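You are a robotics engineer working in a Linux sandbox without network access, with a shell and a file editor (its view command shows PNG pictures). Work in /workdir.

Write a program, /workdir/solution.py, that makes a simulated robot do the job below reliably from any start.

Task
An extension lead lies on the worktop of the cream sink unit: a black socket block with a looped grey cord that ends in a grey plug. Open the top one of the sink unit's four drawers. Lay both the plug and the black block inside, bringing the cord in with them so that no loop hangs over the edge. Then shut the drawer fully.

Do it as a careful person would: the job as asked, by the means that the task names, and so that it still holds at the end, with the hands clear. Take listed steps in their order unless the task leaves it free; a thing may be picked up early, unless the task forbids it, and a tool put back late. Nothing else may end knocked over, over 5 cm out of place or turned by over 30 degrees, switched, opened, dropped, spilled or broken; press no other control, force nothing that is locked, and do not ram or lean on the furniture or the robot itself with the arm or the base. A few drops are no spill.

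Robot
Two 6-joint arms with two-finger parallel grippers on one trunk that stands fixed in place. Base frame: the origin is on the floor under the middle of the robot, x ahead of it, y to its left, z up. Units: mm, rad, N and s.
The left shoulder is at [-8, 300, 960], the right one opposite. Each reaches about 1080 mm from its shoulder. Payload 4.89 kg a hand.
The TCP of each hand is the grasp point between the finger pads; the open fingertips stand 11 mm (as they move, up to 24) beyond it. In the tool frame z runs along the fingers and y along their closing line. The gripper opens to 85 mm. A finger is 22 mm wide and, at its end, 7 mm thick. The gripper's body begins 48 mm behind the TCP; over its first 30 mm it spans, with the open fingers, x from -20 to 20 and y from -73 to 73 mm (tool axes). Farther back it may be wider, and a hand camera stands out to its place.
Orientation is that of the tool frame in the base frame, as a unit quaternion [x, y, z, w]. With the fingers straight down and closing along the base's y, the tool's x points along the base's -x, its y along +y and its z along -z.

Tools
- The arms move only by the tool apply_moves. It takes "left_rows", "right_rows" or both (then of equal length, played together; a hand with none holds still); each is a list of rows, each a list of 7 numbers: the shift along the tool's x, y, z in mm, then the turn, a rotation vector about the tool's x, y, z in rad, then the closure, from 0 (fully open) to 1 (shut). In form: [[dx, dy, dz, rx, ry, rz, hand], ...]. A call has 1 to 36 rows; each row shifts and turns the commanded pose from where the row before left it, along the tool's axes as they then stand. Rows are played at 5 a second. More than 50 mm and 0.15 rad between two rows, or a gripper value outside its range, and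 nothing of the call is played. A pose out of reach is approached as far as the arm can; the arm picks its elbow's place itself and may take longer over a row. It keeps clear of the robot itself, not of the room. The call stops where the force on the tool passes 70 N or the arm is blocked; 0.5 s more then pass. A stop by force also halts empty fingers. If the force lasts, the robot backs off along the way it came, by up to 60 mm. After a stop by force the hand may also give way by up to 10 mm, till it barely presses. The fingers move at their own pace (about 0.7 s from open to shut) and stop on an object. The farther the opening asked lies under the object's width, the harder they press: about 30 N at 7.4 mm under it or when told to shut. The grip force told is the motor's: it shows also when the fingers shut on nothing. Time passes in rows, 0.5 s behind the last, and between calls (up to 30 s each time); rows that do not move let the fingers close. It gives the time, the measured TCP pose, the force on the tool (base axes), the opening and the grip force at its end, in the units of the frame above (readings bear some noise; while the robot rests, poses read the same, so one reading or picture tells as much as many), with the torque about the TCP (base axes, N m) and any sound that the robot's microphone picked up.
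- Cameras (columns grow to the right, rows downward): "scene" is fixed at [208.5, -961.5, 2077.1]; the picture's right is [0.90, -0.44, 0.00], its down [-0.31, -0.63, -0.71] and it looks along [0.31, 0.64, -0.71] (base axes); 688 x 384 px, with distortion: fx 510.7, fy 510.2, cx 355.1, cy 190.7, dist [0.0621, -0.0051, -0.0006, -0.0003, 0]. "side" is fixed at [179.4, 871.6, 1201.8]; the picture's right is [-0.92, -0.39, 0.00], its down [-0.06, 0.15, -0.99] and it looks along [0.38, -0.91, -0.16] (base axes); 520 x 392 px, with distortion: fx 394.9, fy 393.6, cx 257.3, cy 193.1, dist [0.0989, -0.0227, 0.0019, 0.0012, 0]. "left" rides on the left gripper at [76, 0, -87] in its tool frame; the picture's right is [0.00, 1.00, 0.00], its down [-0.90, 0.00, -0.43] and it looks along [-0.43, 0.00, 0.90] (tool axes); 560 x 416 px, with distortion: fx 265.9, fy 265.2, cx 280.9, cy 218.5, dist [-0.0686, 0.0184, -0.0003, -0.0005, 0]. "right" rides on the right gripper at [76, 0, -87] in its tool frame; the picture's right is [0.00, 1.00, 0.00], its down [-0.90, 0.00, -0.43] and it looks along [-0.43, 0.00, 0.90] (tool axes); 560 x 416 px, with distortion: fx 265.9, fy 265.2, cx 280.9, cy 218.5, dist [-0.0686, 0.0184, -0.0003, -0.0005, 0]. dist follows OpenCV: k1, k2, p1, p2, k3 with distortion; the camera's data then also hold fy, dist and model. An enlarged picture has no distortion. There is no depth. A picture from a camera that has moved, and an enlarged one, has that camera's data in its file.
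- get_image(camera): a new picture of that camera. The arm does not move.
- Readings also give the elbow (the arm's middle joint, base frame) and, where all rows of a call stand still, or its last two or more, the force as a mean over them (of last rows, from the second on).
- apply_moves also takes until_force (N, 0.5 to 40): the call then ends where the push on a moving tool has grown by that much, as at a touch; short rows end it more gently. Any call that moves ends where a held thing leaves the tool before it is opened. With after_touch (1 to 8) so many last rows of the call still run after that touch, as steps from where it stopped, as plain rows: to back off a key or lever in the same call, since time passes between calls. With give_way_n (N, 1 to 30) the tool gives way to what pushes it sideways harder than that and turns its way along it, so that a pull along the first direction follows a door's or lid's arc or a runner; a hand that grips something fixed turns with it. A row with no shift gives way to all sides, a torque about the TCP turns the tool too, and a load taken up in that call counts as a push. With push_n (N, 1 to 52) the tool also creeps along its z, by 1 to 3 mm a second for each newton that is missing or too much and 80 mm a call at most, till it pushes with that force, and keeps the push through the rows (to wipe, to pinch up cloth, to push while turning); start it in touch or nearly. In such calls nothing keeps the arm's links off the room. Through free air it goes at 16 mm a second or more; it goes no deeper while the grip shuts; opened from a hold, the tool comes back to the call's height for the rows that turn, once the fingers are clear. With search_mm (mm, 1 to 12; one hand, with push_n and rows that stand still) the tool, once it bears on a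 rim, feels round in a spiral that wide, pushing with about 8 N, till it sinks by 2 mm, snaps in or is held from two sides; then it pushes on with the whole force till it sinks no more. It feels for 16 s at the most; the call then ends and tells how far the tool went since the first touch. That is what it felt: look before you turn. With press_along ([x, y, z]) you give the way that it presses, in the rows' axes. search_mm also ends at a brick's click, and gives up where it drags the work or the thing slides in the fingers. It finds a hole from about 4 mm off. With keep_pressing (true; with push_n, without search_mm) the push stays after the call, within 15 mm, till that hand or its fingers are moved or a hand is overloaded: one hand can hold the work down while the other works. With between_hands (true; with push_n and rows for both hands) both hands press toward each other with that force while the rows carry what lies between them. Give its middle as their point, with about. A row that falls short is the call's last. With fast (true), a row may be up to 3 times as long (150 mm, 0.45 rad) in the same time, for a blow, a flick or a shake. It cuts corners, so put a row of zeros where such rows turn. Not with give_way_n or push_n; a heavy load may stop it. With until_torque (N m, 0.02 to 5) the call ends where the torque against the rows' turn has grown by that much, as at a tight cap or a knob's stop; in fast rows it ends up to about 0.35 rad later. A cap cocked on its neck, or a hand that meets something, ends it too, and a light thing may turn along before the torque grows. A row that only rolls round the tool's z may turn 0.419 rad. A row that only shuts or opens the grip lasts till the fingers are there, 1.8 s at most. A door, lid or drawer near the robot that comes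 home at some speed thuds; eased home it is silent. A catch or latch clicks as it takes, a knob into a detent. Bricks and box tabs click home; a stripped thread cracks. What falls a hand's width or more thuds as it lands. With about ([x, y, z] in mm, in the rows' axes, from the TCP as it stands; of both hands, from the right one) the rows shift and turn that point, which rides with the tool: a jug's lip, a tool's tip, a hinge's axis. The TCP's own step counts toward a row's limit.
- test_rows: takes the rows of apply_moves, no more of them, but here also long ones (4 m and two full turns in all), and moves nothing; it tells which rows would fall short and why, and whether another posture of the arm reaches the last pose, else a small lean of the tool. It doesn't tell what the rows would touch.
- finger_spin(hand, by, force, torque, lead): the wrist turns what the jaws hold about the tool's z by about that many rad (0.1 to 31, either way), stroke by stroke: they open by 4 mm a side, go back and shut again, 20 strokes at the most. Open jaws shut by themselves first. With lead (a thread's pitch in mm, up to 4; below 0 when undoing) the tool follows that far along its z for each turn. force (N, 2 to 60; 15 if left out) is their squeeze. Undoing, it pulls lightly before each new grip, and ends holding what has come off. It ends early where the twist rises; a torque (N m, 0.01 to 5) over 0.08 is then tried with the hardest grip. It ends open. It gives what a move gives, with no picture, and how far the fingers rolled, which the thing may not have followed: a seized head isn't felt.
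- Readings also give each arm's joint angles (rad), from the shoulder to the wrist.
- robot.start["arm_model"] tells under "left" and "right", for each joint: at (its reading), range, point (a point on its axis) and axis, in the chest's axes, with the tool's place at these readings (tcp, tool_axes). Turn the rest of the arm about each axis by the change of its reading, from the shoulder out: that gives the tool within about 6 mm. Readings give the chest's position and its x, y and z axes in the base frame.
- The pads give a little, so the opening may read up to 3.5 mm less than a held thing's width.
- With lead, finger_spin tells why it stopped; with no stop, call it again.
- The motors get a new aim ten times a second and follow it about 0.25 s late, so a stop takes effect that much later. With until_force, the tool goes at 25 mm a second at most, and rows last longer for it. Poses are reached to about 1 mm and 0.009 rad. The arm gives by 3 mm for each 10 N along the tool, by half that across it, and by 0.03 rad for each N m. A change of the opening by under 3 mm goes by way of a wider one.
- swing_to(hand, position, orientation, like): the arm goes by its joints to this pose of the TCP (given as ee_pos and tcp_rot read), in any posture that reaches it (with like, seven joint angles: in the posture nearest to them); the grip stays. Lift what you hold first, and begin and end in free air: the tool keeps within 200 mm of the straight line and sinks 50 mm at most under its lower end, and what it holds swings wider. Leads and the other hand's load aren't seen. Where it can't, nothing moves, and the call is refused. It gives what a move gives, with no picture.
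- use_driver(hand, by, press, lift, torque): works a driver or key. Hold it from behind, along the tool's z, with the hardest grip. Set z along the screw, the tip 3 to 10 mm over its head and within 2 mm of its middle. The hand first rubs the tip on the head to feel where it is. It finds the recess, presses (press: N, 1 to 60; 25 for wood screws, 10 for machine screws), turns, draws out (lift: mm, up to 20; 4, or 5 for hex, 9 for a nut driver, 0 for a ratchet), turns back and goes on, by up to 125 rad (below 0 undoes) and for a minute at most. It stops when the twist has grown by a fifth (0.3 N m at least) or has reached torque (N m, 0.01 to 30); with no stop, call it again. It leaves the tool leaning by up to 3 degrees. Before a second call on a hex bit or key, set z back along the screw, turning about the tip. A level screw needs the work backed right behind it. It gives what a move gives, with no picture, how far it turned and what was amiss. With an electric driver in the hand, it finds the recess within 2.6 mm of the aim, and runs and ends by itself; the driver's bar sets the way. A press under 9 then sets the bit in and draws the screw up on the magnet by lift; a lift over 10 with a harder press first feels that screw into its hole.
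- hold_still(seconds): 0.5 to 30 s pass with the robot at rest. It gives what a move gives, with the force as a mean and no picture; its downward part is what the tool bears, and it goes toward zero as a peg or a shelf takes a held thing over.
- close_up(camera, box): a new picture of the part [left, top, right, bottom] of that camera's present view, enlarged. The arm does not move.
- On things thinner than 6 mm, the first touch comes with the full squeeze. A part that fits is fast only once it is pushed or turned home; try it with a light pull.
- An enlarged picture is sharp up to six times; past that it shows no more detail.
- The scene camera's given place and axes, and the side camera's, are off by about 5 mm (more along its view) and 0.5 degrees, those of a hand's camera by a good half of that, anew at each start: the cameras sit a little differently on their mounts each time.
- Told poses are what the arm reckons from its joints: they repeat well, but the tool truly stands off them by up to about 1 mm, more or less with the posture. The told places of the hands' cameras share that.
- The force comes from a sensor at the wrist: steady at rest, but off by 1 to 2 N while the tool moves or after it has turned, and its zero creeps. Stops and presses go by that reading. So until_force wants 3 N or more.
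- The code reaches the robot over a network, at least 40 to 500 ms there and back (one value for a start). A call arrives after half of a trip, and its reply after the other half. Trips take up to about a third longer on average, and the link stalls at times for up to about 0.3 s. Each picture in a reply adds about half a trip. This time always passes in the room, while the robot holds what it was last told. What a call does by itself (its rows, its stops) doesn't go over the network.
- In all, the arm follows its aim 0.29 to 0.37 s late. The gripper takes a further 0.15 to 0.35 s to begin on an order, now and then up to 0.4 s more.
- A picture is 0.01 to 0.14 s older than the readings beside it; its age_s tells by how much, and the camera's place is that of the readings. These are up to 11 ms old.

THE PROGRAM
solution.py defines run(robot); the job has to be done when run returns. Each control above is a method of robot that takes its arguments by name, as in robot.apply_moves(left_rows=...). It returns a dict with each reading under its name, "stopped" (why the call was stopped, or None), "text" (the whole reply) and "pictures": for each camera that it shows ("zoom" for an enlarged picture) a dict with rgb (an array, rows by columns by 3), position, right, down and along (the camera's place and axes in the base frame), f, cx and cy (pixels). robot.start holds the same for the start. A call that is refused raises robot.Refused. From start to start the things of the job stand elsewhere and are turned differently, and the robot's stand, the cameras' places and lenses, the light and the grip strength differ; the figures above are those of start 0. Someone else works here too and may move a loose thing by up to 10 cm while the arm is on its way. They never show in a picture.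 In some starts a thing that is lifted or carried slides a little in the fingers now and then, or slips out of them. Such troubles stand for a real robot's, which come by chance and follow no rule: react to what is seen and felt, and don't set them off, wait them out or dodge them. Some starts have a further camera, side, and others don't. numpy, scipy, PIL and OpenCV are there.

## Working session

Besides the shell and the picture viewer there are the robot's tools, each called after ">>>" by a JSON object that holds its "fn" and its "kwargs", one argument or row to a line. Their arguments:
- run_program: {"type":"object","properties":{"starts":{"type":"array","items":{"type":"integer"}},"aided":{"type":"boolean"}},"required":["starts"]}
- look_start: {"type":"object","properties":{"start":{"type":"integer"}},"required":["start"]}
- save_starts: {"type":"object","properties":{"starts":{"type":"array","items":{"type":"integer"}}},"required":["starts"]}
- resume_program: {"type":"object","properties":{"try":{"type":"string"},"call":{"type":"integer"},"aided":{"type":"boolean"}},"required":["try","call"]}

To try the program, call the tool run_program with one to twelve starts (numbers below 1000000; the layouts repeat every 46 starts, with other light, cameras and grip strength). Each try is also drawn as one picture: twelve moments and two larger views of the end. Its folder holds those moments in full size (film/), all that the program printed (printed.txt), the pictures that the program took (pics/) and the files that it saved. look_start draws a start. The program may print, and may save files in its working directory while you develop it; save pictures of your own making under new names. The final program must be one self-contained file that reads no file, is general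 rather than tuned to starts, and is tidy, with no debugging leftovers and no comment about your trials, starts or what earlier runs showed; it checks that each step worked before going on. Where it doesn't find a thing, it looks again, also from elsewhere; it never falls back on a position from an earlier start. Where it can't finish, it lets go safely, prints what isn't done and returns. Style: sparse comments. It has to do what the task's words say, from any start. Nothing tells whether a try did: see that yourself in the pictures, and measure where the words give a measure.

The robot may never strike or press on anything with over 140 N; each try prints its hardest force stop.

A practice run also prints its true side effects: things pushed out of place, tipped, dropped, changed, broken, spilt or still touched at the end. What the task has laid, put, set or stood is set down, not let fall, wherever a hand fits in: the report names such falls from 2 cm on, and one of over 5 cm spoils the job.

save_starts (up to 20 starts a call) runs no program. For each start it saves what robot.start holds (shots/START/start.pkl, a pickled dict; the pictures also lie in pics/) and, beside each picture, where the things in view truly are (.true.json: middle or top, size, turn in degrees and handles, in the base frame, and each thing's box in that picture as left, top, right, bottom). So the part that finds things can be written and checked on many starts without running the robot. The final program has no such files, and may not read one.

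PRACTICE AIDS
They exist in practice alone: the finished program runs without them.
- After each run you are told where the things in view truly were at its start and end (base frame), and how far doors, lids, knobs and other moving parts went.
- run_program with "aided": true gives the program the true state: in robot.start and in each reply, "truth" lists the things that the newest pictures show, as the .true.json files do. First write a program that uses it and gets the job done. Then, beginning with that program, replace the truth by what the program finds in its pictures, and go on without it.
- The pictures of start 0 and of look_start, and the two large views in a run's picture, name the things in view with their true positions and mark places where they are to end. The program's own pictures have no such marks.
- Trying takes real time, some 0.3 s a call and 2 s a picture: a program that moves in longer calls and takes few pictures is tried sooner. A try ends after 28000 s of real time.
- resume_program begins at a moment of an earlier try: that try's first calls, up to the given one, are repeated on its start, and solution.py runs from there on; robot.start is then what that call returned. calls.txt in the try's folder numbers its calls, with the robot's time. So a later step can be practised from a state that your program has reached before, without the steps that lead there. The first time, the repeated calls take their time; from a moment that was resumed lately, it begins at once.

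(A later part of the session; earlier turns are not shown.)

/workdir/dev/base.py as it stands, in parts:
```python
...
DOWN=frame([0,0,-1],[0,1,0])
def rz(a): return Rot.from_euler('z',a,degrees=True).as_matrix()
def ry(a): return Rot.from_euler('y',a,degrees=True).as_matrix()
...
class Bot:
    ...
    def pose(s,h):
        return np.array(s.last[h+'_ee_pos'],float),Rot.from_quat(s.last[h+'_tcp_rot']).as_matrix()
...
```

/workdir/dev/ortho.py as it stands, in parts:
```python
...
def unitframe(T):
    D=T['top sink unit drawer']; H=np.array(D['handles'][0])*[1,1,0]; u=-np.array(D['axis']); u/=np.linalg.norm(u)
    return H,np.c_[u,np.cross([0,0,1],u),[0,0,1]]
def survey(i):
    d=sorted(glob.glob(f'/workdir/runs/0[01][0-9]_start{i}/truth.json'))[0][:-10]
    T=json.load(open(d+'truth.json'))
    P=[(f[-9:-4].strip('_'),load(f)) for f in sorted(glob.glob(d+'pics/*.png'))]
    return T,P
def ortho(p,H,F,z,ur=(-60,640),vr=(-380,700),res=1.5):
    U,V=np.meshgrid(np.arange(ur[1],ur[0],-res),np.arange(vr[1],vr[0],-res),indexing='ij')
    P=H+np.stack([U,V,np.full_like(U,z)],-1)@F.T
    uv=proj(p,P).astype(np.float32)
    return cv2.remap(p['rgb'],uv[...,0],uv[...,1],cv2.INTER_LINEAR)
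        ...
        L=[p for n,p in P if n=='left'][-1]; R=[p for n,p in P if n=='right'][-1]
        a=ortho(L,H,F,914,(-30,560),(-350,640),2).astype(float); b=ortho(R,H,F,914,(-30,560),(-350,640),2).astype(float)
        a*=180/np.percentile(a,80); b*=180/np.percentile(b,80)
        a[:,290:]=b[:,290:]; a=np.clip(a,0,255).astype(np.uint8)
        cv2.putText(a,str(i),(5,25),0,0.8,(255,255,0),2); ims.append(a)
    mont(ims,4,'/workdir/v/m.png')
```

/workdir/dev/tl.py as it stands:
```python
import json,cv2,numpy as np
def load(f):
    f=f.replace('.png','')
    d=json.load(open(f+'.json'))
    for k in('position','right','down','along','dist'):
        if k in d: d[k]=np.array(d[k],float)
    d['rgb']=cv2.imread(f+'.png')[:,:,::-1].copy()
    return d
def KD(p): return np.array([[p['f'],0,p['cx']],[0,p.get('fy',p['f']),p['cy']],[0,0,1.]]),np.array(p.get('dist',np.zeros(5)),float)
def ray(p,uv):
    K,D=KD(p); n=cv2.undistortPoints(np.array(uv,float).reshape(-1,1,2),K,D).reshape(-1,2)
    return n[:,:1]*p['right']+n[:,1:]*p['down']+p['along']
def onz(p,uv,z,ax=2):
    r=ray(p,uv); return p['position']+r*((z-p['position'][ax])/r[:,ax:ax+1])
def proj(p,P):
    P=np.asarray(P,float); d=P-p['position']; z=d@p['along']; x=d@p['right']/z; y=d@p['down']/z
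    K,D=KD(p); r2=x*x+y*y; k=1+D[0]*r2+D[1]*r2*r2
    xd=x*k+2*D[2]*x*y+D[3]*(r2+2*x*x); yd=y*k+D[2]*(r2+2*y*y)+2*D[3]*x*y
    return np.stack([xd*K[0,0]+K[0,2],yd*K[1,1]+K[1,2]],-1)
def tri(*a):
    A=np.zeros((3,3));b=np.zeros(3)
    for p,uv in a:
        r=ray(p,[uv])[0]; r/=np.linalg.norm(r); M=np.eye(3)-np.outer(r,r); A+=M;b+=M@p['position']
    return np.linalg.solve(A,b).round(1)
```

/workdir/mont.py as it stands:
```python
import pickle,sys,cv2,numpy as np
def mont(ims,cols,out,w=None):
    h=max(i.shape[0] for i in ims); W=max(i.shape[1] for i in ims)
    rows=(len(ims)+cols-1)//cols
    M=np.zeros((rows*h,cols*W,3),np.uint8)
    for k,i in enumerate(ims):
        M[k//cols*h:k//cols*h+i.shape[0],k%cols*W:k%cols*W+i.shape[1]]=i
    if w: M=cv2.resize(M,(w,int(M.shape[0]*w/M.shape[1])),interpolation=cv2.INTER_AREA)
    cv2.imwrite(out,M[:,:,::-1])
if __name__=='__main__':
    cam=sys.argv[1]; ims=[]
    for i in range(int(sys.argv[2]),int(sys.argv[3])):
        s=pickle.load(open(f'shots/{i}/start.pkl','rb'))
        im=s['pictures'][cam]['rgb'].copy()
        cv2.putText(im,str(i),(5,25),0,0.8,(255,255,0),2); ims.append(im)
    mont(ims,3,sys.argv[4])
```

```bash
cd /workdir/dev; sed -i 's/L=\[p for n,p in P if n==.left.\]\[-1\]; R=\[p for n,p in P if n==.right.\]\[-1\]/L=[p for n,p in P if n=="left"][-2]; R=[p for n,p in P if n=="right"][-2]/; s/(-30,560),(-350,640),2)/(-40,560),(-350,640),2.5)/g; s/a\[:,290:\]=b\[:,290:\]/a[:,245:]=b[:,245:]/; s/mont(ims,4/mont(ims,5/' ortho.py; python3 ortho.py $(seq 12 45)
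```

```text
(no output)
```

View /workdir/v/m.png

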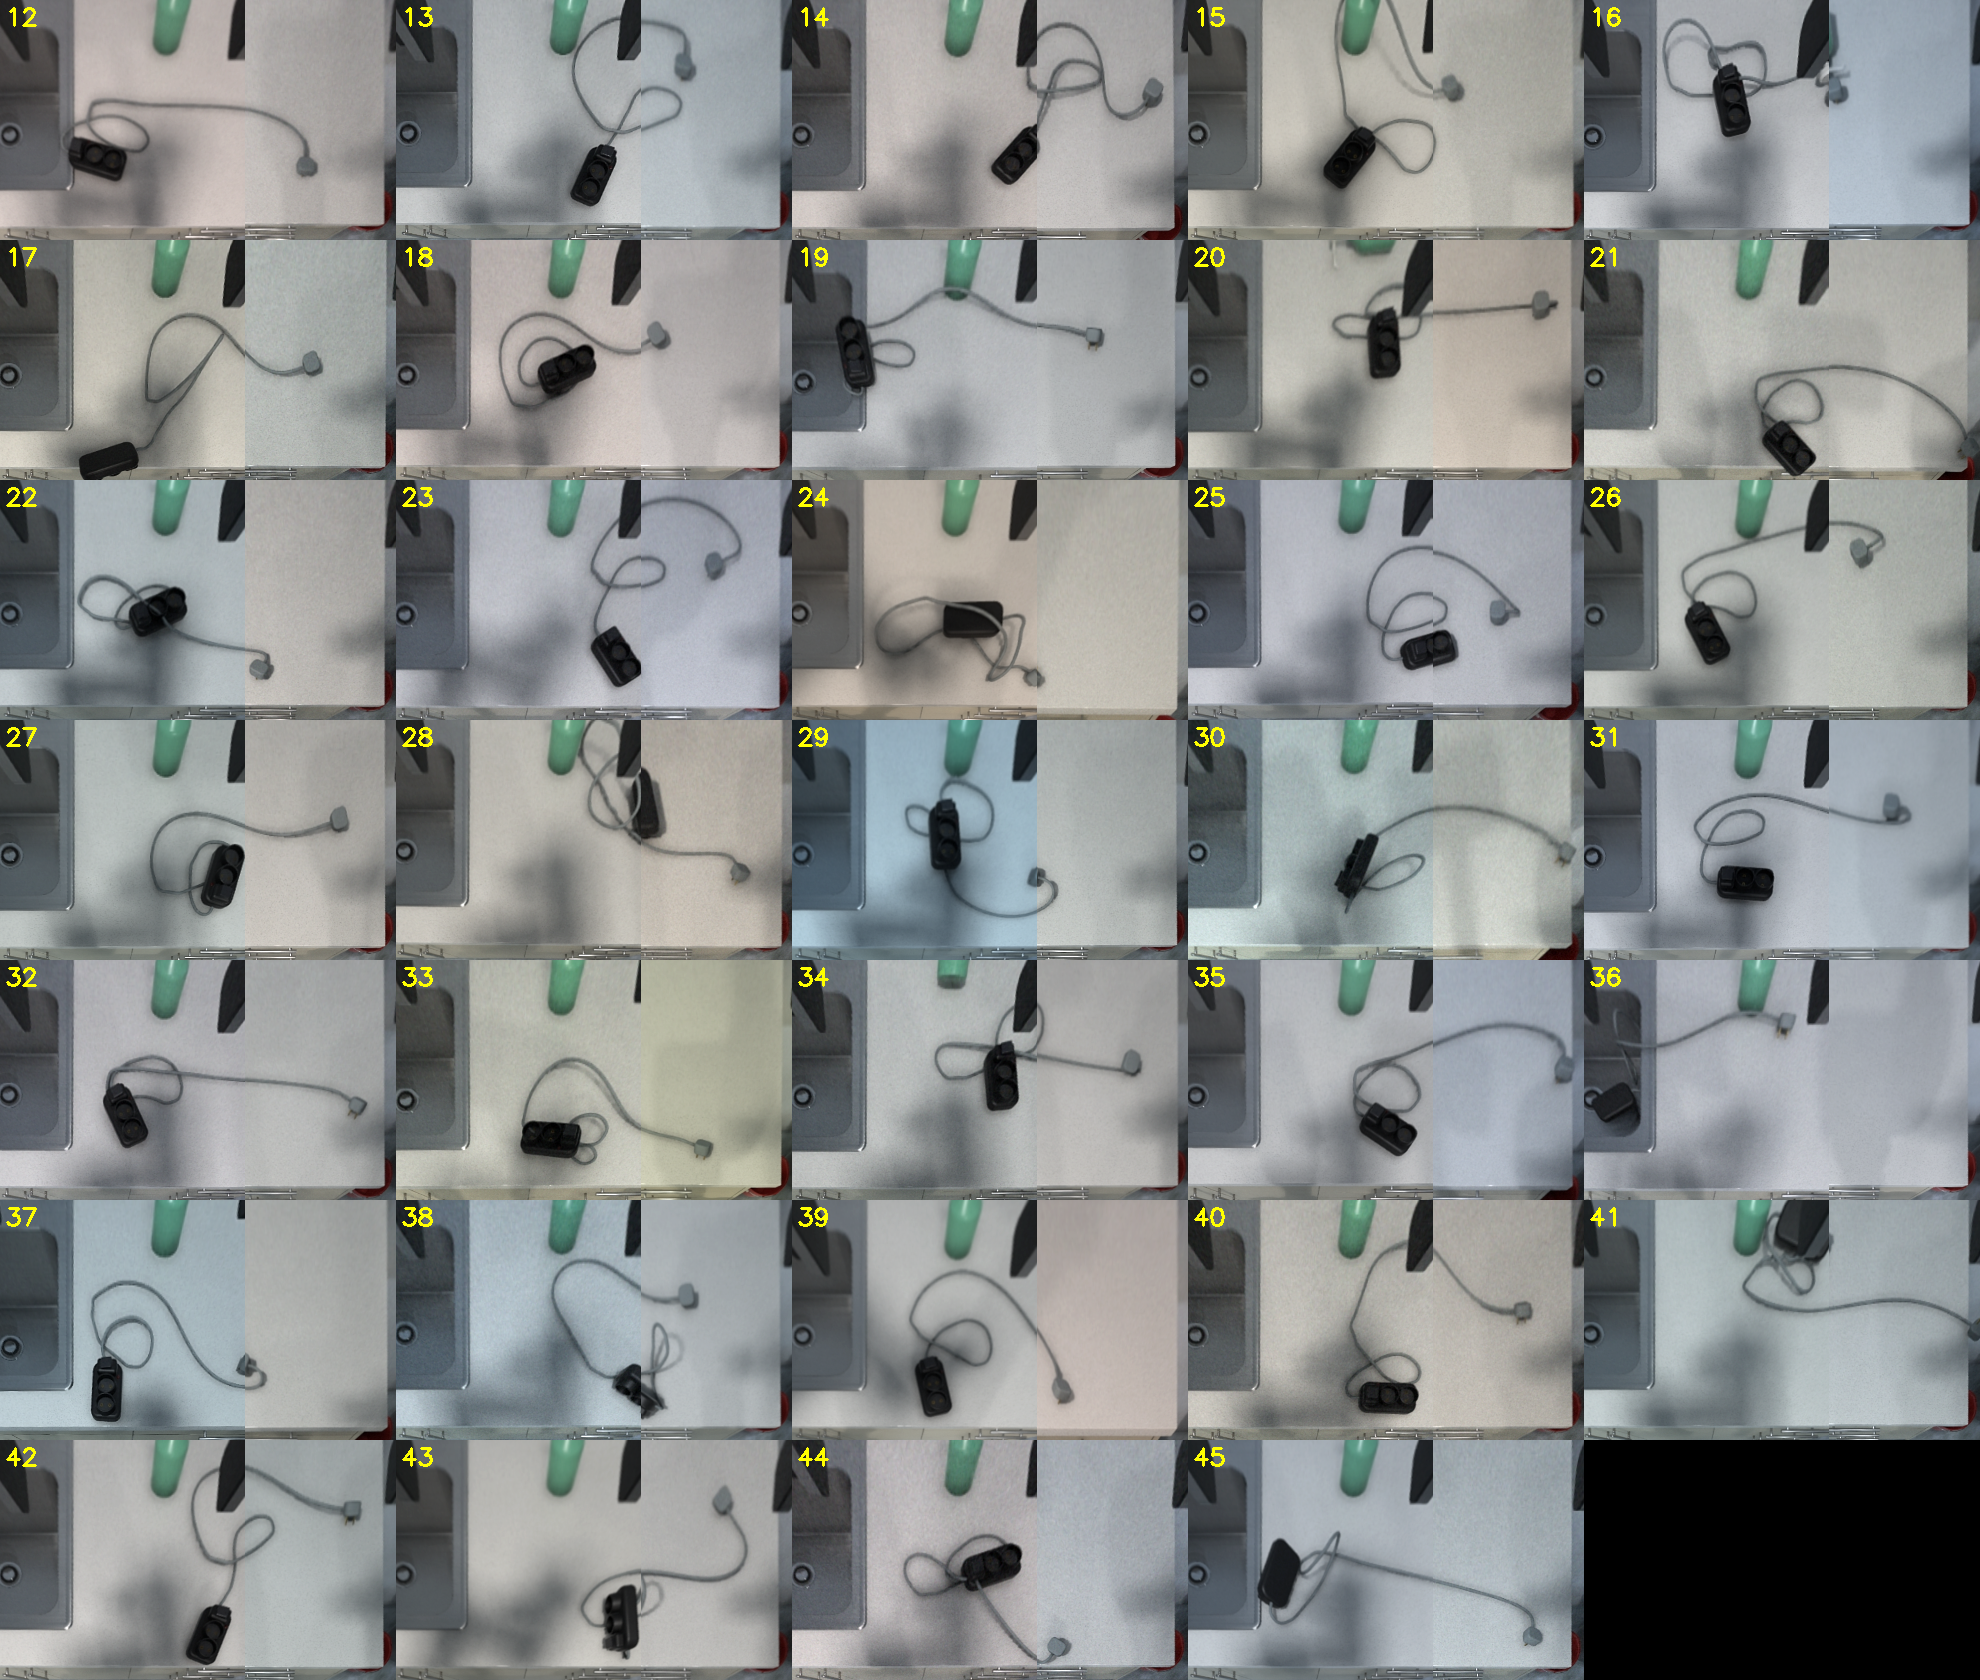

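```bash
cd /workdir/dev
python3 - <<'E'
from ortho import *
ims=[];
for i in range(46):
    T,P=survey(i)
    for n,p in P[4:]:
        if n in('left','right'):
            g=p['rgb'].astype(float).mean(2); ims.append(g/np.percentile(g,90))
a=np.median(ims,0); 
one=ims[2]
out=np.vstack([cv2.resize(np.clip(x[250:416,60:500],0,1)**0.6*255,None,fx=3,fy=3,interpolation=cv2.INTER_CUBIC) for x in (a,one)])
cv2.imwrite('/workdir/v/m.png',out)
E
```

```text
[ WARN:0@13.445] global loadsave.cpp:1063 imwrite_ Unsupported depth image for selected encoder is fallbacked to CV_8U.
```

View /workdir/v/m.png

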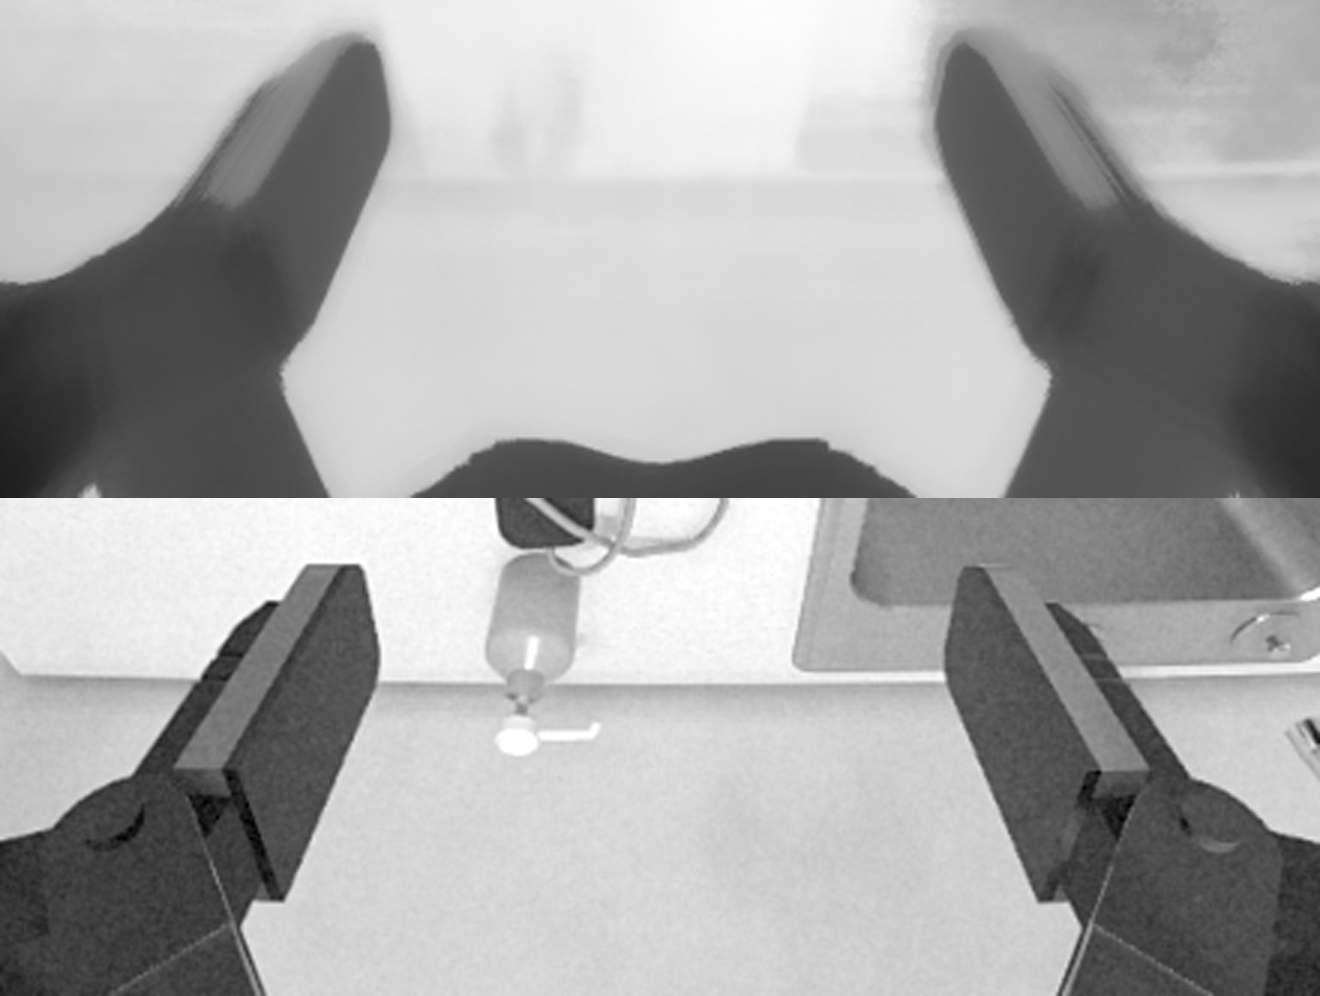

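```bash
cd /workdir/dev; python3 - <<'E'
import pickle,numpy as np
from scipy.spatial.transform import Rotation as Rot
np.set_printoptions(precision=3,suppress=True,linewidth=200)
for i in range(0,14):
    s=pickle.load(open(f'../shots/{i}/start.pkl','rb'))
    for h in('left','right'):
        p=s['pictures'][h]; R=Rot.from_quat(s[h+'_tcp_rot']).as_matrix()
        print(i,h[0],(R.T@(p['position']-s[h+'_ee_pos'])).round(1),R.T@p['along'],p['f'],p['fy'],p['cx'],p['cy'],p['dist'][:2],end=' | ')
    print()
E
python3 - <<'E'
import sys; sys.path.insert(0,'/workdir/dev')
from ortho import *
ims=[]
for i in range(1,7):
    T,P=survey(i)
    for h in('left','right'):
        p=[p for n,p in P if n==h][-2]; ims.append(np.ascontiguousarray(p['rgb'][230:416,80:480]))
mont(ims,4,'/workdir/v/m.png')
E
```

```text
0 l [ 75.1   0.  -86.6] [-0.43   0.001  0.903] 265.9 265.2 280.9 218.5 [-0.069  0.018] | 0 r [ 76.5   0.4 -86.2] [-0.431  0.001  0.902] 265.9 265.2 280.9 218.5 [-0.069  0.018] | 
1 l [ 77.4  -0.1 -86.3] [-0.429 -0.002  0.903] 265.9 265.2 280.9 218.5 [-0.069  0.018] | 1 r [ 76.1  -0.2 -86.3] [-0.428 -0.002  0.904] 265.9 265.2 280.9 218.5 [-0.069  0.018] | 
2 l [ 75.1  -0.3 -86.6] [-0.429  0.001  0.903] 265.9 265.2 280.9 218.5 [-0.069  0.018] | 2 r [ 76.5   0.4 -86.4] [-0.429  0.001  0.903] 265.9 265.2 280.9 218.5 [-0.069  0.018] | 
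3 l [ 77.7  -0.4 -86.8] [-0.431  0.001  0.902] 265.9 265.2 280.9 218.5 [-0.069  0.018] | 3 r [ 76.4  -0.3 -86.1] [-0.431  0.001  0.902] 265.9 265.2 280.9 218.5 [-0.069  0.018] | 
4 l [ 75.4  -0.3 -87. ] [-0.43   0.001  0.903] 265.9 265.2 280.9 218.5 [-0.069  0.018] | 4 r [ 76.6   0.1 -86.2] [-0.43   0.     0.903] 265.9 265.2 280.9 218.5 [-0.069  0.018] | 
5 l [ 75.7  -0.9 -86.6] [-0.43   0.001  0.903] 265.9 265.2 280.9 218.5 [-0.069  0.018] | 5 r [ 76.5   0.4 -85.7] [-0.431 -0.     0.902] 265.9 265.2 280.9 218.5 [-0.069  0.018] | 
6 l [ 76.1  -1.3 -87. ] [-0.432  0.     0.902] 265.9 265.2 280.9 218.5 [-0.069  0.018] | 6 r [ 76.2   0.5 -86. ] [-0.432 -0.     0.902] 265.9 265.2 280.9 218.5 [-0.069  0.018] | 
7 l [ 75.6   0.5 -86.7] [-0.43  -0.001  0.903] 265.9 265.2 280.9 218.5 [-0.069  0.018] | 7 r [ 76.4   0.1 -86.4] [-0.431 -0.001  0.902] 265.9 265.2 280.9 218.5 [-0.069  0.018] | 
8 l [ 76.3   1.4 -86.3] [-0.43  -0.001  0.903] 265.9 265.2 280.9 218.5 [-0.069  0.018] | 8 r [ 76.8  -0.1 -85.9] [-0.43  -0.001  0.903] 265.9 265.2 280.9 218.5 [-0.069  0.018] | 
9 l [ 75.7  -0.8 -86.5] [-0.431 -0.     0.903] 265.9 265.2 280.9 218.5 [-0.069  0.018] | 9 r [ 76.2   0.7 -86.1] [-0.43  -0.002  0.903] 265.9 265.2 280.9 218.5 [-0.069  0.018] | 
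10 l [ 75.8  -0.9 -86.8] [-0.43  -0.001  0.903] 265.9 265.2 280.9 218.5 [-0.069  0.018] | 10 r [ 76.1   0.  -86.2] [-0.431 -0.     0.902] 265.9 265.2 280.9 218.5 [-0.069  0.018] | 
11 l [ 76.3   1.1 -86.7] [-0.43  -0.002  0.903] 265.9 265.2 280.9 218.5 [-0.069  0.018] | 11 r [ 76.6   0.  -86.4] [-0.43  -0.001  0.903] 265.9 265.2 280.9 218.5 [-0.069  0.018] | 
12 l [ 77.    0.9 -86.5] [-0.43  -0.001  0.903] 265.9 265.2 280.9 218.5 [-0.069  0.018] | 12 r [ 76.3  -0.3 -86.1] [-0.43  -0.001  0.903] 265.9 265.2 280.9 218.5 [-0.069  0.018] | 
13 l [ 75.5   0.3 -86.6] [-0.429  0.     0.903] 265.9 265.2 280.9 218.5 [-0.069  0.018] | 13 r [ 76.5   0.3 -86.4] [-0.429  0.001  0.903] 265.9 265.2 280.9 218.5 [-0.069  0.018] | 
```

View /workdir/v/m.png

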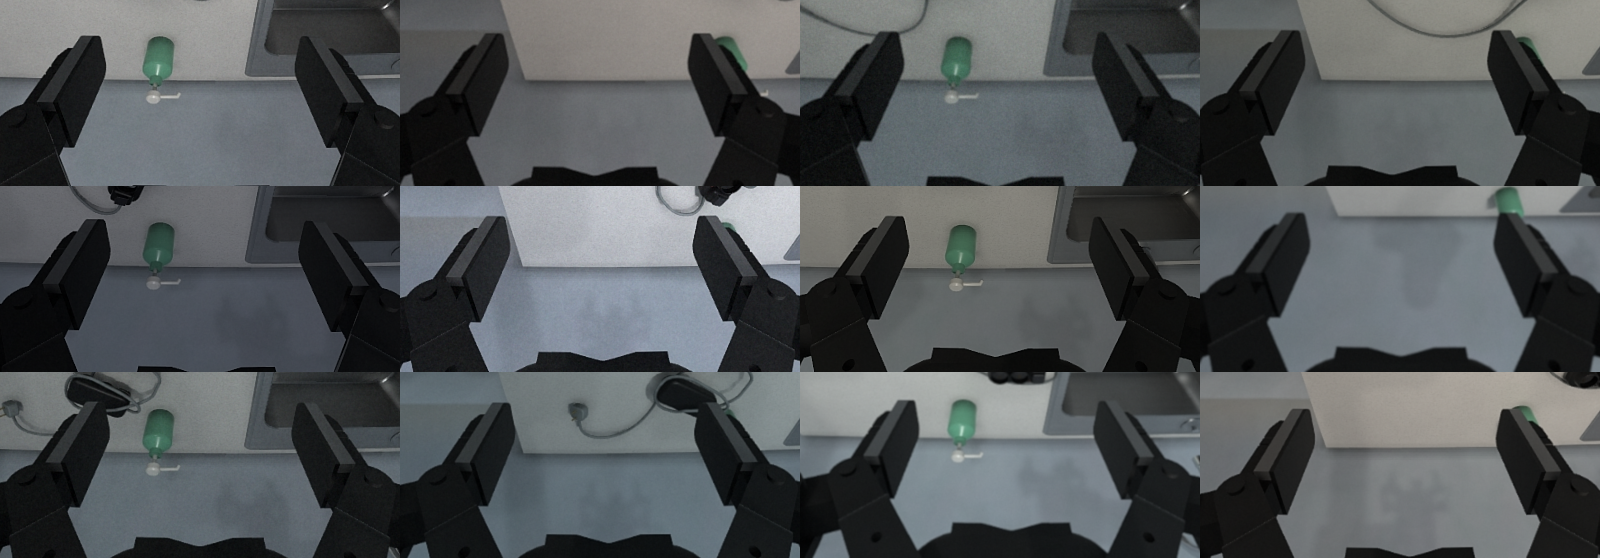

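```bash
cd /workdir/dev; cat > a_head.py <<'E'
"""Puts the extension lead into the top drawer of the sink unit and shuts the drawer.

Lengths are in mm. The unit's frame has its origin on the floor under the top handle's
middle, with u into the unit, v to the left and z up.
"""
import cv2
import numpy as np
from scipy import ndimage
from scipy.optimize import least_squares
from scipy.spatial import cKDTree
from scipy.spatial.transform import Rotation

HANDS = ("left", "right")
UP = np.array([0.0, 0.0, 1.0])

TOP_Z, TOP_FRONT, TOP_BACK, TOP_END = 910.0, 5.0, 627.0, -323.0
SINK_U, SINK_V = (97.0, 606.0), (462.0, 1020.0)
HANDLE_Z = 805.0


def unit(v):
    v = np.asarray(v, float)
    return v / max(np.linalg.norm(v), 1e-9)


def turn(axis, degrees):
    return Rotation.from_rotvec(unit(axis) * np.radians(degrees)).as_matrix()


def frame(z, y):
    z = unit(z)
    y = unit(y - z * np.dot(y, z))
    return np.column_stack([np.cross(y, z), y, z])


def heading(degrees):
    return turn(UP, degrees)[:, 0]


def sample(image, px):
    px = np.asarray(px, np.float32)
    flat = px.reshape(-1, 2)
    pad = -len(flat) % 1024
    flat = np.vstack([flat, np.zeros((pad, 2), np.float32)]).reshape(-1, 1024, 2)
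    out = cv2.remap(image, flat, None, cv2.INTER_LINEAR, borderMode=cv2.BORDER_REPLICATE)
    out = out.reshape((-1,) + image.shape[2:])[:px.size // 2]
    return out.reshape(px.shape[:-1] + image.shape[2:])

E
cat > b_pic.py <<'E'

# ---------------------------------------------------------------- pictures

CAMERA_AT = np.array([76.3, 0.0, -86.5])
CAMERA_AXES = np.array([[0.0, 1.0, 0.0], [-0.9029, 0.0, -0.4299], [-0.4299, 0.0, 0.9029]])
FINGER_OUTLINE = np.array([(-0.33, 0.13), (-0.30, 0.30), (-0.40, 0.57), (-0.37, 0.62), (0.0, 0.62),
                           (0.0, 1.2), (-1.5, 1.2), (-1.5, 0.52), (-0.98, 0.43), (-0.76, 0.42),
                           (-0.55, 0.17), (-0.46, 0.13)])


class Picture:
    """A hand camera's picture; slack is the camera's offset on its mount (turn, shift)."""

    def __init__(self, data, hand, slack=np.zeros(6)):
        self.hand = hand
        self.rgb = np.asarray(data["rgb"])
        self.height, self.width = self.rgb.shape[:2]
        self.focal = np.array([data["f"], data.get("fy", data["f"])], float)
        self.middle = np.array([data["cx"], data["cy"]], float)
        self.dist = np.array(data.get("dist", np.zeros(5)), float)
        axes = np.array([data["right"], data["down"], data["along"]], float)
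        self.told = np.array(data["position"], float), Rotation.from_matrix(axes).as_matrix()
        self.correct(slack)
        self.grey = cv2.GaussianBlur(self.rgb.astype(np.float32).mean(2), (0, 0), 0.7)
        self.log = np.log(self.grey + 0.06 * np.percentile(self.grey, 90) + 1).astype(np.float32)
        self.free = np.ones(self.grey.shape, np.uint8)
        for side in (1, -1):
            outline = FINGER_OUTLINE * [side, 1]
            cv2.fillPoly(self.free, [np.round(self.pixel(outline)).astype(np.int32)], 0)

    def correct(self, slack):
        place, axes = self.told
        self.place = place + axes.T @ slack[3:]
        self.axes = Rotation.from_rotvec(slack[:3]).as_matrix() @ axes

    def pixel(self, xy):
        x, y = xy[..., 0], xy[..., 1]
        k1, k2, p1, p2 = self.dist[:4]
        r2 = np.minimum(x * x + y * y, 4.0)
        radial = 1 + k1 * r2 + k2 * r2 * r2
        bent = np.stack([x * radial + 2 * p1 * x * y + p2 * (r2 + 2 * x * x),
                         y * radial + 2 * p2 * x * y + p1 * (r2 + 2 * y * y)], -1)
        return bent * self.focal + self.middle

    def depth(self, points):
        return (points - self.place) @ self.axes[2]

    def project(self, points):
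        local = (points - self.place) @ self.axes.T
        return self.pixel(local[..., :2] / np.maximum(local[..., 2:], 1.0))

    def rays(self, px):
        matrix = np.array([[self.focal[0], 0, self.middle[0]], [0, self.focal[1], self.middle[1]], [0, 0, 1]])
        xy = cv2.undistortPoints(np.array(px, float).reshape(-1, 1, 2), matrix, self.dist).reshape(-1, 2)
        return np.column_stack([xy, np.ones(len(xy))]) @ self.axes

    def at_height(self, px, z):
        rays = self.rays(px)
        return self.place + rays * ((z - self.place[2]) / np.minimum(rays[:, 2:], -1e-3))

    def inside(self, px, margin=2):
        return ((px >= margin) & (px <= np.array([self.width, self.height]) - 1 - margin)).all(-1)

    def shows(self, px, margin=2):
        return self.inside(px, margin) & (sample(self.free, px) > 0)

    def edge_near(self, px, normals, reach):
        """Offset along each normal to the steepest rise in brightness, and that rise per pixel."""
        steps = np.arange(-reach - 1.0, reach + 1.01, 0.5)
        along = normals[:, ::-1] * [1, -1]
        line = px[:, None] + steps[:, None] * normals[:, None]
        profile = sum(sample(self.grey, line + k * along[:, None]) for k in (-1, 0, 1)) / 3
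        slope = profile[:, 2:] - profile[:, :-2]
        best = np.argmax(slope[:, 1:-1], 1) + 1
        rows = np.arange(len(px))
        a, b, c = (slope[rows, best + k] for k in (-1, 0, 1))
        shift = np.clip(0.5 * (a - c) / np.minimum(a - 2 * b + c, -1e-6), -0.5, 0.5)
        return steps[best + 1] + 0.5 * shift, b / (profile[rows, best + 1] + 5)


# ---------------------------------------------------------------- the sink unit

def edge_points(lines):
    """Points along lines (from, to, count, side) with steps along them and to their bright side."""
    points, ahead, bright = [], [], []
    for a, b, count, side in lines:
        a, b = np.array(a, float), np.array(b, float)
        points.append(np.linspace(a, b, count))
        ahead.append(np.tile(unit(b - a), (count, 1)))
        bright.append(np.tile(np.array(side, float), (count, 1)))
    return np.vstack(points), np.vstack(ahead), np.vstack(bright)


UNIT_LINES = [
    ((TOP_FRONT, TOP_END + 20, TOP_Z), (TOP_FRONT, 900, TOP_Z), 60, (1, 0, 0)),
    ((TOP_FRONT + 20, TOP_END, TOP_Z), (TOP_BACK - 20, TOP_END, TOP_Z), 40, (0, 1, 0)),
    ((SINK_U[0] + 30, SINK_V[0], TOP_Z), (SINK_U[1] - 30, SINK_V[0], TOP_Z), 30, (0, -1, 0)),
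    ((SINK_U[0], SINK_V[0] + 30, TOP_Z), (SINK_U[0], SINK_V[1] - 60, TOP_Z), 30, (-1, 0, 0)),
    ((SINK_U[1], SINK_V[0] + 30, TOP_Z), (SINK_U[1], SINK_V[1] - 60, TOP_Z), 20, (1, 0, 0)),
    ((TOP_BACK, TOP_END + 20, TOP_Z), (TOP_BACK, SINK_V[0] - 30, TOP_Z), 30, (-1, 0, 0)),
]
FINGER_LINES = [line for s in (1, -1) for line in (
    ((-11, 42.5 * s, -20), (-11, 42.5 * s, 4), 10, (-1, -s, 0)),
    ((-6, 42.5 * s, 11), (5, 42.5 * s, 11), 6, (0, -s, 1)),
    ((9.8, 44.5 * s, 9.8), (9.8, 47.5 * s, 9.8), 4, (1, 0, 1)))]


class Unit:
    def __init__(self, x, y, yaw):
        self.pose = np.array([x, y, yaw], float)
        self.origin = np.array([x, y, 0.0])
        self.axes = turn(UP, yaw)
        self.u, self.v = self.axes[:, 0], self.axes[:, 1]

    def to_base(self, uvz):
        return self.origin + np.asarray(uvz, float) @ self.axes.T

    def from_base(self, points):
        return (np.asarray(points, float) - self.origin) @ self.axes


def search_unit(pictures):
    """The unit's pose at which the worktop's and the sink's edges fit the pictures best."""
    cell, size = 5.0, 440
    middle = np.array([800.0, 0.0])
    offsets = (np.arange(size) - size / 2) * cell
    x, y = np.meshgrid(offsets + middle[0], offsets + middle[1])
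    plane = np.stack([x, y, np.full_like(x, TOP_Z)], -1)
    slopes, seen = np.zeros((size, size, 2), np.float32), np.zeros((size, size), np.float32)
    for picture in pictures:
        px = picture.project(plane)
        valid = cv2.erode(picture.shows(px).astype(np.uint8), np.ones((7, 7)))
        view = cv2.GaussianBlur(sample(picture.log, px), (0, 0), 1.2)
        slope = np.stack(np.gradient(view)[::-1], -1)
        slopes += slope / (np.linalg.norm(slope, axis=2, keepdims=True) + 0.04) * valid[..., None]
        seen += valid
    slopes /= np.maximum(seen, 1)[..., None]
    points, _, bright = edge_points([(a, b, int(np.linalg.norm(np.subtract(a, b)) / cell), side)
                                     for a, b, _, side in UNIT_LINES])
    best = (-np.inf, None)
    for yaw in np.arange(-80, 80.1, 1.25):
        axes = turn(UP, yaw)[:2, :2]
        cells = np.round(points[:, :2] @ axes.T / cell).astype(int) + size // 2
        normals = bright[:, :2] @ axes.T
        score = 0
        for k in (0, 1):
            kernel = np.zeros((size + 1, size + 1), np.float32)
            np.add.at(kernel, (cells[:, 1], cells[:, 0]), normals[:, k])
            score = score + cv2.filter2D(slopes[..., k], -1, kernel, borderType=cv2.BORDER_CONSTANT)
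        cell_at = np.unravel_index(np.argmax(score), score.shape)
        if score[cell_at] > best[0]:
            best = (score[cell_at], Unit(x[cell_at], y[cell_at], yaw))
    return best[1]


def fit_unit(pictures, guess, slack):
    """Refines the unit's pose and both cameras' slack on the unit's and the open fingers' edges."""
    unit_edges, finger_edges = edge_points(UNIT_LINES), edge_points(FINGER_LINES)
    spread = np.tile([0.005] * 3 + [3.0] * 3, 2)

    def projected(values, picture, on_fingers, points):
        own = values[3:9] if picture.hand == "left" else values[9:]
        picture.correct(own)
        if on_fingers:
            place, axes = picture.told
            return picture.project(place + (points - CAMERA_AT) @ CAMERA_AXES.T @ axes)
        return picture.project(Unit(*values[:3]).to_base(points))

    def misfit(values, matches):
        gaps = [((projected(values, picture, on_fingers, points) - found) * normals).sum(1) * weight
                for picture, on_fingers, points, found, normals, weight in matches]
        gaps = np.concatenate(gaps)
        return np.concatenate([gaps / (1 + gaps ** 2) ** 0.375, 2 * values[3:] / spread])

    values = np.concatenate([guess.pose, slack["left"], slack["right"]])
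    for reach in (10, 6, 3, 2):
        matches, expected = [], 0
        for picture in pictures:
            for on_fingers, (points, ahead, bright) in ((False, unit_edges), (True, finger_edges)):
                px, on, off = (projected(values, picture, on_fingers, p)
                               for p in (points, points + ahead, points + bright))
                normals = (on - px)[:, ::-1] * [1, -1]
                normals *= np.sign((normals * (off - px)).sum(1, keepdims=True))
                normals /= np.linalg.norm(normals, axis=1, keepdims=True) + 1e-9
                offset, rise = picture.edge_near(px, normals, reach * (1.5 if on_fingers else 1))
                shown = picture.inside(px, 8) if on_fingers else picture.shows(px, 8)
                good = shown & (rise > 0.025)
                expected += shown.sum()
                if good.any():
                    weight = np.minimum(rise[good] / 0.08, 1)
                    matches.append((picture, on_fingers, points[good],
                                    (px + offset[:, None] * normals)[good], normals[good], weight))
        if not matches:
            return guess, slack, 0.0
        fit = least_squares(misfit, values, x_scale=np.r_[3, 3, 0.3, spread], args=(matches,), max_nfev=15)
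        values = fit.x
    share = (np.abs(misfit(values, matches)[:-12]) < 0.7).sum() / max(expected, 1)
    fit_unit.debug = values, matches, projected
    return Unit(*values[:3]), {"left": values[3:9], "right": values[9:]}, share

E
cat > off.py <<'E'
import glob,json,time,sys,pickle,os
import tl
from ortho import survey,unitframe,mont
def src(*names):
    return ''.join(open('/workdir/dev/'+n+'.py').read() for n in names)
E
cat > t1.py <<'E'
from off import *
exec(src('a_head','b_pic'))
np.set_printoptions(precision=2,suppress=True,linewidth=200)
res={};E=[];RES={}
for i in range(46):
    T,P=survey(i); H,F=unitframe(T); yaw=np.degrees(np.arctan2(F[1,0],F[0,0]))
    pics=[Picture(p,n) for n,p in P[4:] if n in HANDS]
    t=time.time(); U0=search_unit(pics[:2]); t1=time.time()-t
    z={h:np.zeros(6) for h in HANDS}
    U1,s,sh1=fit_unit(pics[:2],U0,z)
    U,s,sh=fit_unit(pics,U1,s)
    e=lambda U:np.r_[(F.T@(U.origin-H))[:2],U.pose[2]-yaw]
    if i<8 or np.abs(e(U0)).max()>15 or sh<0.6: print(i,e(U0),e(U1),e(U),'%.2f %.2f t%.1f %.1f'%(sh1,sh,t1,time.time()-t),s['left'][3:],s['right'][3:])
    E.append(np.r_[e(U1),e(U),np.degrees(s['left'][:3]),s['left'][3:],np.degrees(s['right'][:3]),s['right'][3:]]); res[i]=(U.pose,s)
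    values,matches,projected=fit_unit.debug
    for pic,onf,pts,found,nor,w in matches:
        r=((found-projected(values,pic,onf,pts))*nor).sum(1)
        for k,(a,b,c,sd) in enumerate(FINGER_LINES if onf else UNIT_LINES):
            a=np.array(a);d=unit(np.array(b)-a); m=np.linalg.norm(np.cross(pts-a,d),axis=1)<0.1
            if m.sum()>2: RES.setdefault((onf,k),[]).append(np.median(r[m]))
E=np.array(E);print(E.mean(0));print(E.std(0))
for k in sorted(RES): print(k,len(RES[k]),'%.2f %.2f'%(np.mean(RES[k]),np.std(RES[k])))
pickle.dump(res,open('cal.pkl','wb'))
E
python3 t1.py
```

```text
Traceback (most recent call last):
  File "/workdir/dev/t1.py", line 8, in <module>
    t=time.time(); U0=search_unit(pics[:2]); t1=time.time()-t
                      ~~~~~~~~~~~^^^^^^^^^^
  File "<string>", line 196, in search_unit
IndexError: index 441 is out of bounds for axis 1 with size 441
```

```bash
cd /workdir/dev; sed -i 's/cell, size = 5.0, 440/cell, size = 5.0, 480/' b_pic.py; python3 t1.py
```

```text
0 [ 0. -1.  0.] [-5.86 -3.77 -0.03] [-5.43 -3.8   0.01] 0.94 0.87 t6.5 7.7 [ 0.33 -3.78  5.4 ] [-2.04 -2.83  2.99]
1 [-10.  -1.   0.] [-7.7  -5.78  0.04] [-6.87 -5.19  0.11] 0.88 0.84 t6.9 7.9 [-0.19 -1.55  5.9 ] [ 1.82 -1.61 -0.59]
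2 [-15.  -1.   0.] [-6.51  1.53 -0.13] [-5.99 -4.87 -0.06] 0.91 0.84 t6.7 7.9 [1.61 0.26 5.37] [ 2.65 -0.02  1.47]
3 [-10.  -1.   0.] [-8.27  1.74  0.11] [-6.71 -4.75  0.07] 0.84 0.77 t6.5 7.9 [-1.17 -0.33  5.5 ] [-0.18  0.77  1.51]
4 [-7.78  0.71  0.  ] [-5.31 -4.42  0.15] [-4.8  -4.49  0.22] 0.88 0.84 t6.6 7.7 [ 1.42  0.33 -0.55] [0.2  2.18 2.47]
5 [-10.  -1.   0.] [-5.68  0.87 -0.11] [-5.97 -5.93 -0.02] 0.90 0.81 t6.7 7.9 [0.59 0.34 1.23] [-1.32 -0.14 -0.68]
6 [-5.  4.  0.] [-5.75 -5.29 -0.1 ] [-5.6  -6.07 -0.01] 0.93 0.86 t6.9 8.2 [-2.44  0.9  -4.22] [-1.41 -2.33  0.61]
7 [-10.  -1.   0.] [-6.36 -3.92 -0.04] [-6.37 -4.73 -0.04] 0.85 0.83 t7.3 8.6 [ 0.8  -0.29  2.92] [-1.77  2.56  3.84]
10 [-20.   4.   0.] [-22.15   2.54  -0.04] [-9.18  2.88 -0.05] 0.84 0.79 t7.0 8.5 [ 2.76  1.45 -1.65] [-1.    2.26  0.23]
19 [-25.   4.   0.] [-6.43 -3.96  0.08] [-5.31 -3.59  0.04] 0.91 0.82 t6.6 8.0 [ 0.43  2.87 -1.28] [-0.43 -0.44 -5.73]
20 [-20.   4.   0.] [-7.22 -3.56  0.13] [-6.51 -4.31  0.11] 0.87 0.83 t7.0 8.1 [-0.45  2.97 -2.41] [2.42 1.61 3.03]
21 [-25.     9.    -1.25] [-23.39   2.18  -1.  ] [-6.49 -3.95 -0.04] 0.71 0.84 t6.3 7.5 [-1.61  0.47 -3.76] [-3.9  -1.66  3.31]
23 [-25.     4.    -1.25] [-7.41 -5.69  0.02] [-7.76 -6.3  -0.06] 0.81 0.76 t6.4 7.7 [-0.53 -2.18  2.62] [ 1.58  3.22 -3.7 ]
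32 [-25.     4.    -1.25] [-7.06  3.04 -0.14] [-6.19  1.82 -0.08] 0.97 0.82 t6.8 8.0 [ 0.02  2.01 -0.  ] [ 2.8  -0.21 -4.23]
34 [-20.  -1.   0.] [-7.71  1.23  0.06] [-6.18 -1.53  0.02] 0.88 0.77 t7.1 8.4 [ 1.9   0.86 -0.07] [ 2.08 -1.75  1.97]
39 [-32.53   5.66  -1.25] [-10.16  -5.19   0.03] [-6.8  -5.53  0.29] 0.85 0.85 t7.5 8.7 [ 1.37  2.32 -3.12] [0.2  1.31 2.74]
43 [-25.     9.    -1.25] [-7.55 -2.15 -0.02] [-6.43 -4.21  0.02] 0.85 0.85 t8.3 9.6 [-0.52 -0.21  4.06] [-2.34  0.46 -4.  ]
[-7.57 -1.06  0.02 -6.52 -3.18  0.04  0.22  0.06  0.08  0.22 -0.21  1.08  0.26  0.06 -0.01  0.16 -0.18  0.18]
[3.4  3.02 0.19 1.1  3.03 0.09 0.16 0.17 0.17 1.65 1.83 3.38 0.18 0.17 0.14 1.81 1.63 3.32]
(False, 0) 184 -0.13 0.64
(False, 1) 276 0.80 0.76
(False, 2) 272 0.49 0.55
(False, 3) 151 0.36 0.34
(False, 4) 234 0.54 0.26
(False, 5) 275 -0.09 0.21
(True, 0) 276 -0.27 0.09
(True, 1) 276 0.23 0.26
(True, 2) 276 -0.63 0.36
(True, 3) 276 -0.17 0.08
(True, 4) 276 0.04 0.17
(True, 5) 276 -0.63 0.36
```

```bash
cd /workdir/dev; cat > t2.py <<'E'
from off import *
exec(src('a_head','b_pic'))
np.set_printoptions(precision=1,suppress=True,linewidth=220)
cal=pickle.load(open('cal.pkl','rb'))
out={}
for i in range(46):
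    T,P=survey(i); H,F=unitframe(T); yaw=np.degrees(np.arctan2(F[1,0],F[0,0])); U=Unit(H[0],H[1],yaw)
    pics=[Picture(p,n) for n,p in P[4:] if n in HANDS]
    for k,p in enumerate(pics):
        for name,ax,c,lo,hi,sg in (('front',0,5,-200,400,1),('end',1,-323,60,400,1),('sinkv',1,462,130,380,-1),('sinku0',0,97,500,700,-1),('sinku1',0,606,500,600,1),('back',0,627,50,350,-1),('sinkv1',1,1020,130,400,1)):
            t=np.arange(-25,25.1,.5); o=np.linspace(lo,hi,40)
            G=np.zeros((len(t),40,3)); G[...,ax]=c+t[:,None]; G[...,1-ax]=o; G[...,2]=910
            px=p.project(U.to_base(G)); ok=p.shows(px).all(0)
            if ok.sum()<10: continue
            pr=np.median(sample(p.grey,px)[:,ok],1); d=np.gradient(pr)*sg
            out.setdefault((name,k),[]).append(c+t[np.argmax(d)])
for k in sorted(out): print(k,len(out[k]),np.percentile(out[k],[16,50,84]))
E
python3 t2.py
```

```text
('back', 0) 44 [605.9 615.2 622. ]
('back', 1) 23 [605.5 615.  623. ]
('back', 2) 46 [607.5 616.  621.8]
('back', 3) 46 [607.1 613.8 618.9]
('back', 4) 46 [608.6 616.5 620.5]
('back', 5) 46 [608.5 613.8 618.9]
('end', 0) 44 [-329.2 -320.  -315.9]
('end', 1) 45 [-324.5 -322.  -319. ]
('end', 2) 21 [-327.4 -319.  -313.9]
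('end', 3) 46 [-323.3 -320.  -318.1]
('end', 5) 46 [-326.  -322.  -318.7]
('front', 0) 46 [-15.   -7.2  -0.5]
('front', 1) 46 [-15.3  -7.8  -3. ]
('front', 2) 46 [-13.8  -7.2  -1.5]
('front', 3) 46 [-7.8 -4.5 -1.5]
('sinku0', 0) 46 [82.6 88.  91.4]
('sinku0', 1) 11 [83.  85.  90.3]
('sinku0', 2) 46 [85.  87.2 91.3]
('sinku0', 4) 30 [84.8 87.  90.5]
('sinku1', 0) 35 [591.2 598.  606.3]
('sinku1', 2) 46 [590.9 599.8 603.5]
('sinku1', 3) 46 [589.1 595.  600.8]
('sinku1', 4) 1 [596.5 596.5 596.5]
('sinku1', 5) 46 [589.5 594.8 601. ]
('sinkv', 0) 39 [455.  457.5 461.5]
('sinkv', 1) 39 [450.5 456.  464. ]
('sinkv', 2) 46 [455.1 457.5 461. ]
('sinkv', 3) 46 [450.1 456.5 462.5]
('sinkv', 4) 46 [455.  458.5 461.4]
('sinkv', 5) 15 [444.6 454.5 461.5]
('sinkv1', 0) 27 [ 996.1  999.5 1004. ]
('sinkv1', 2) 3 [996.1 998.5 999.2]
```

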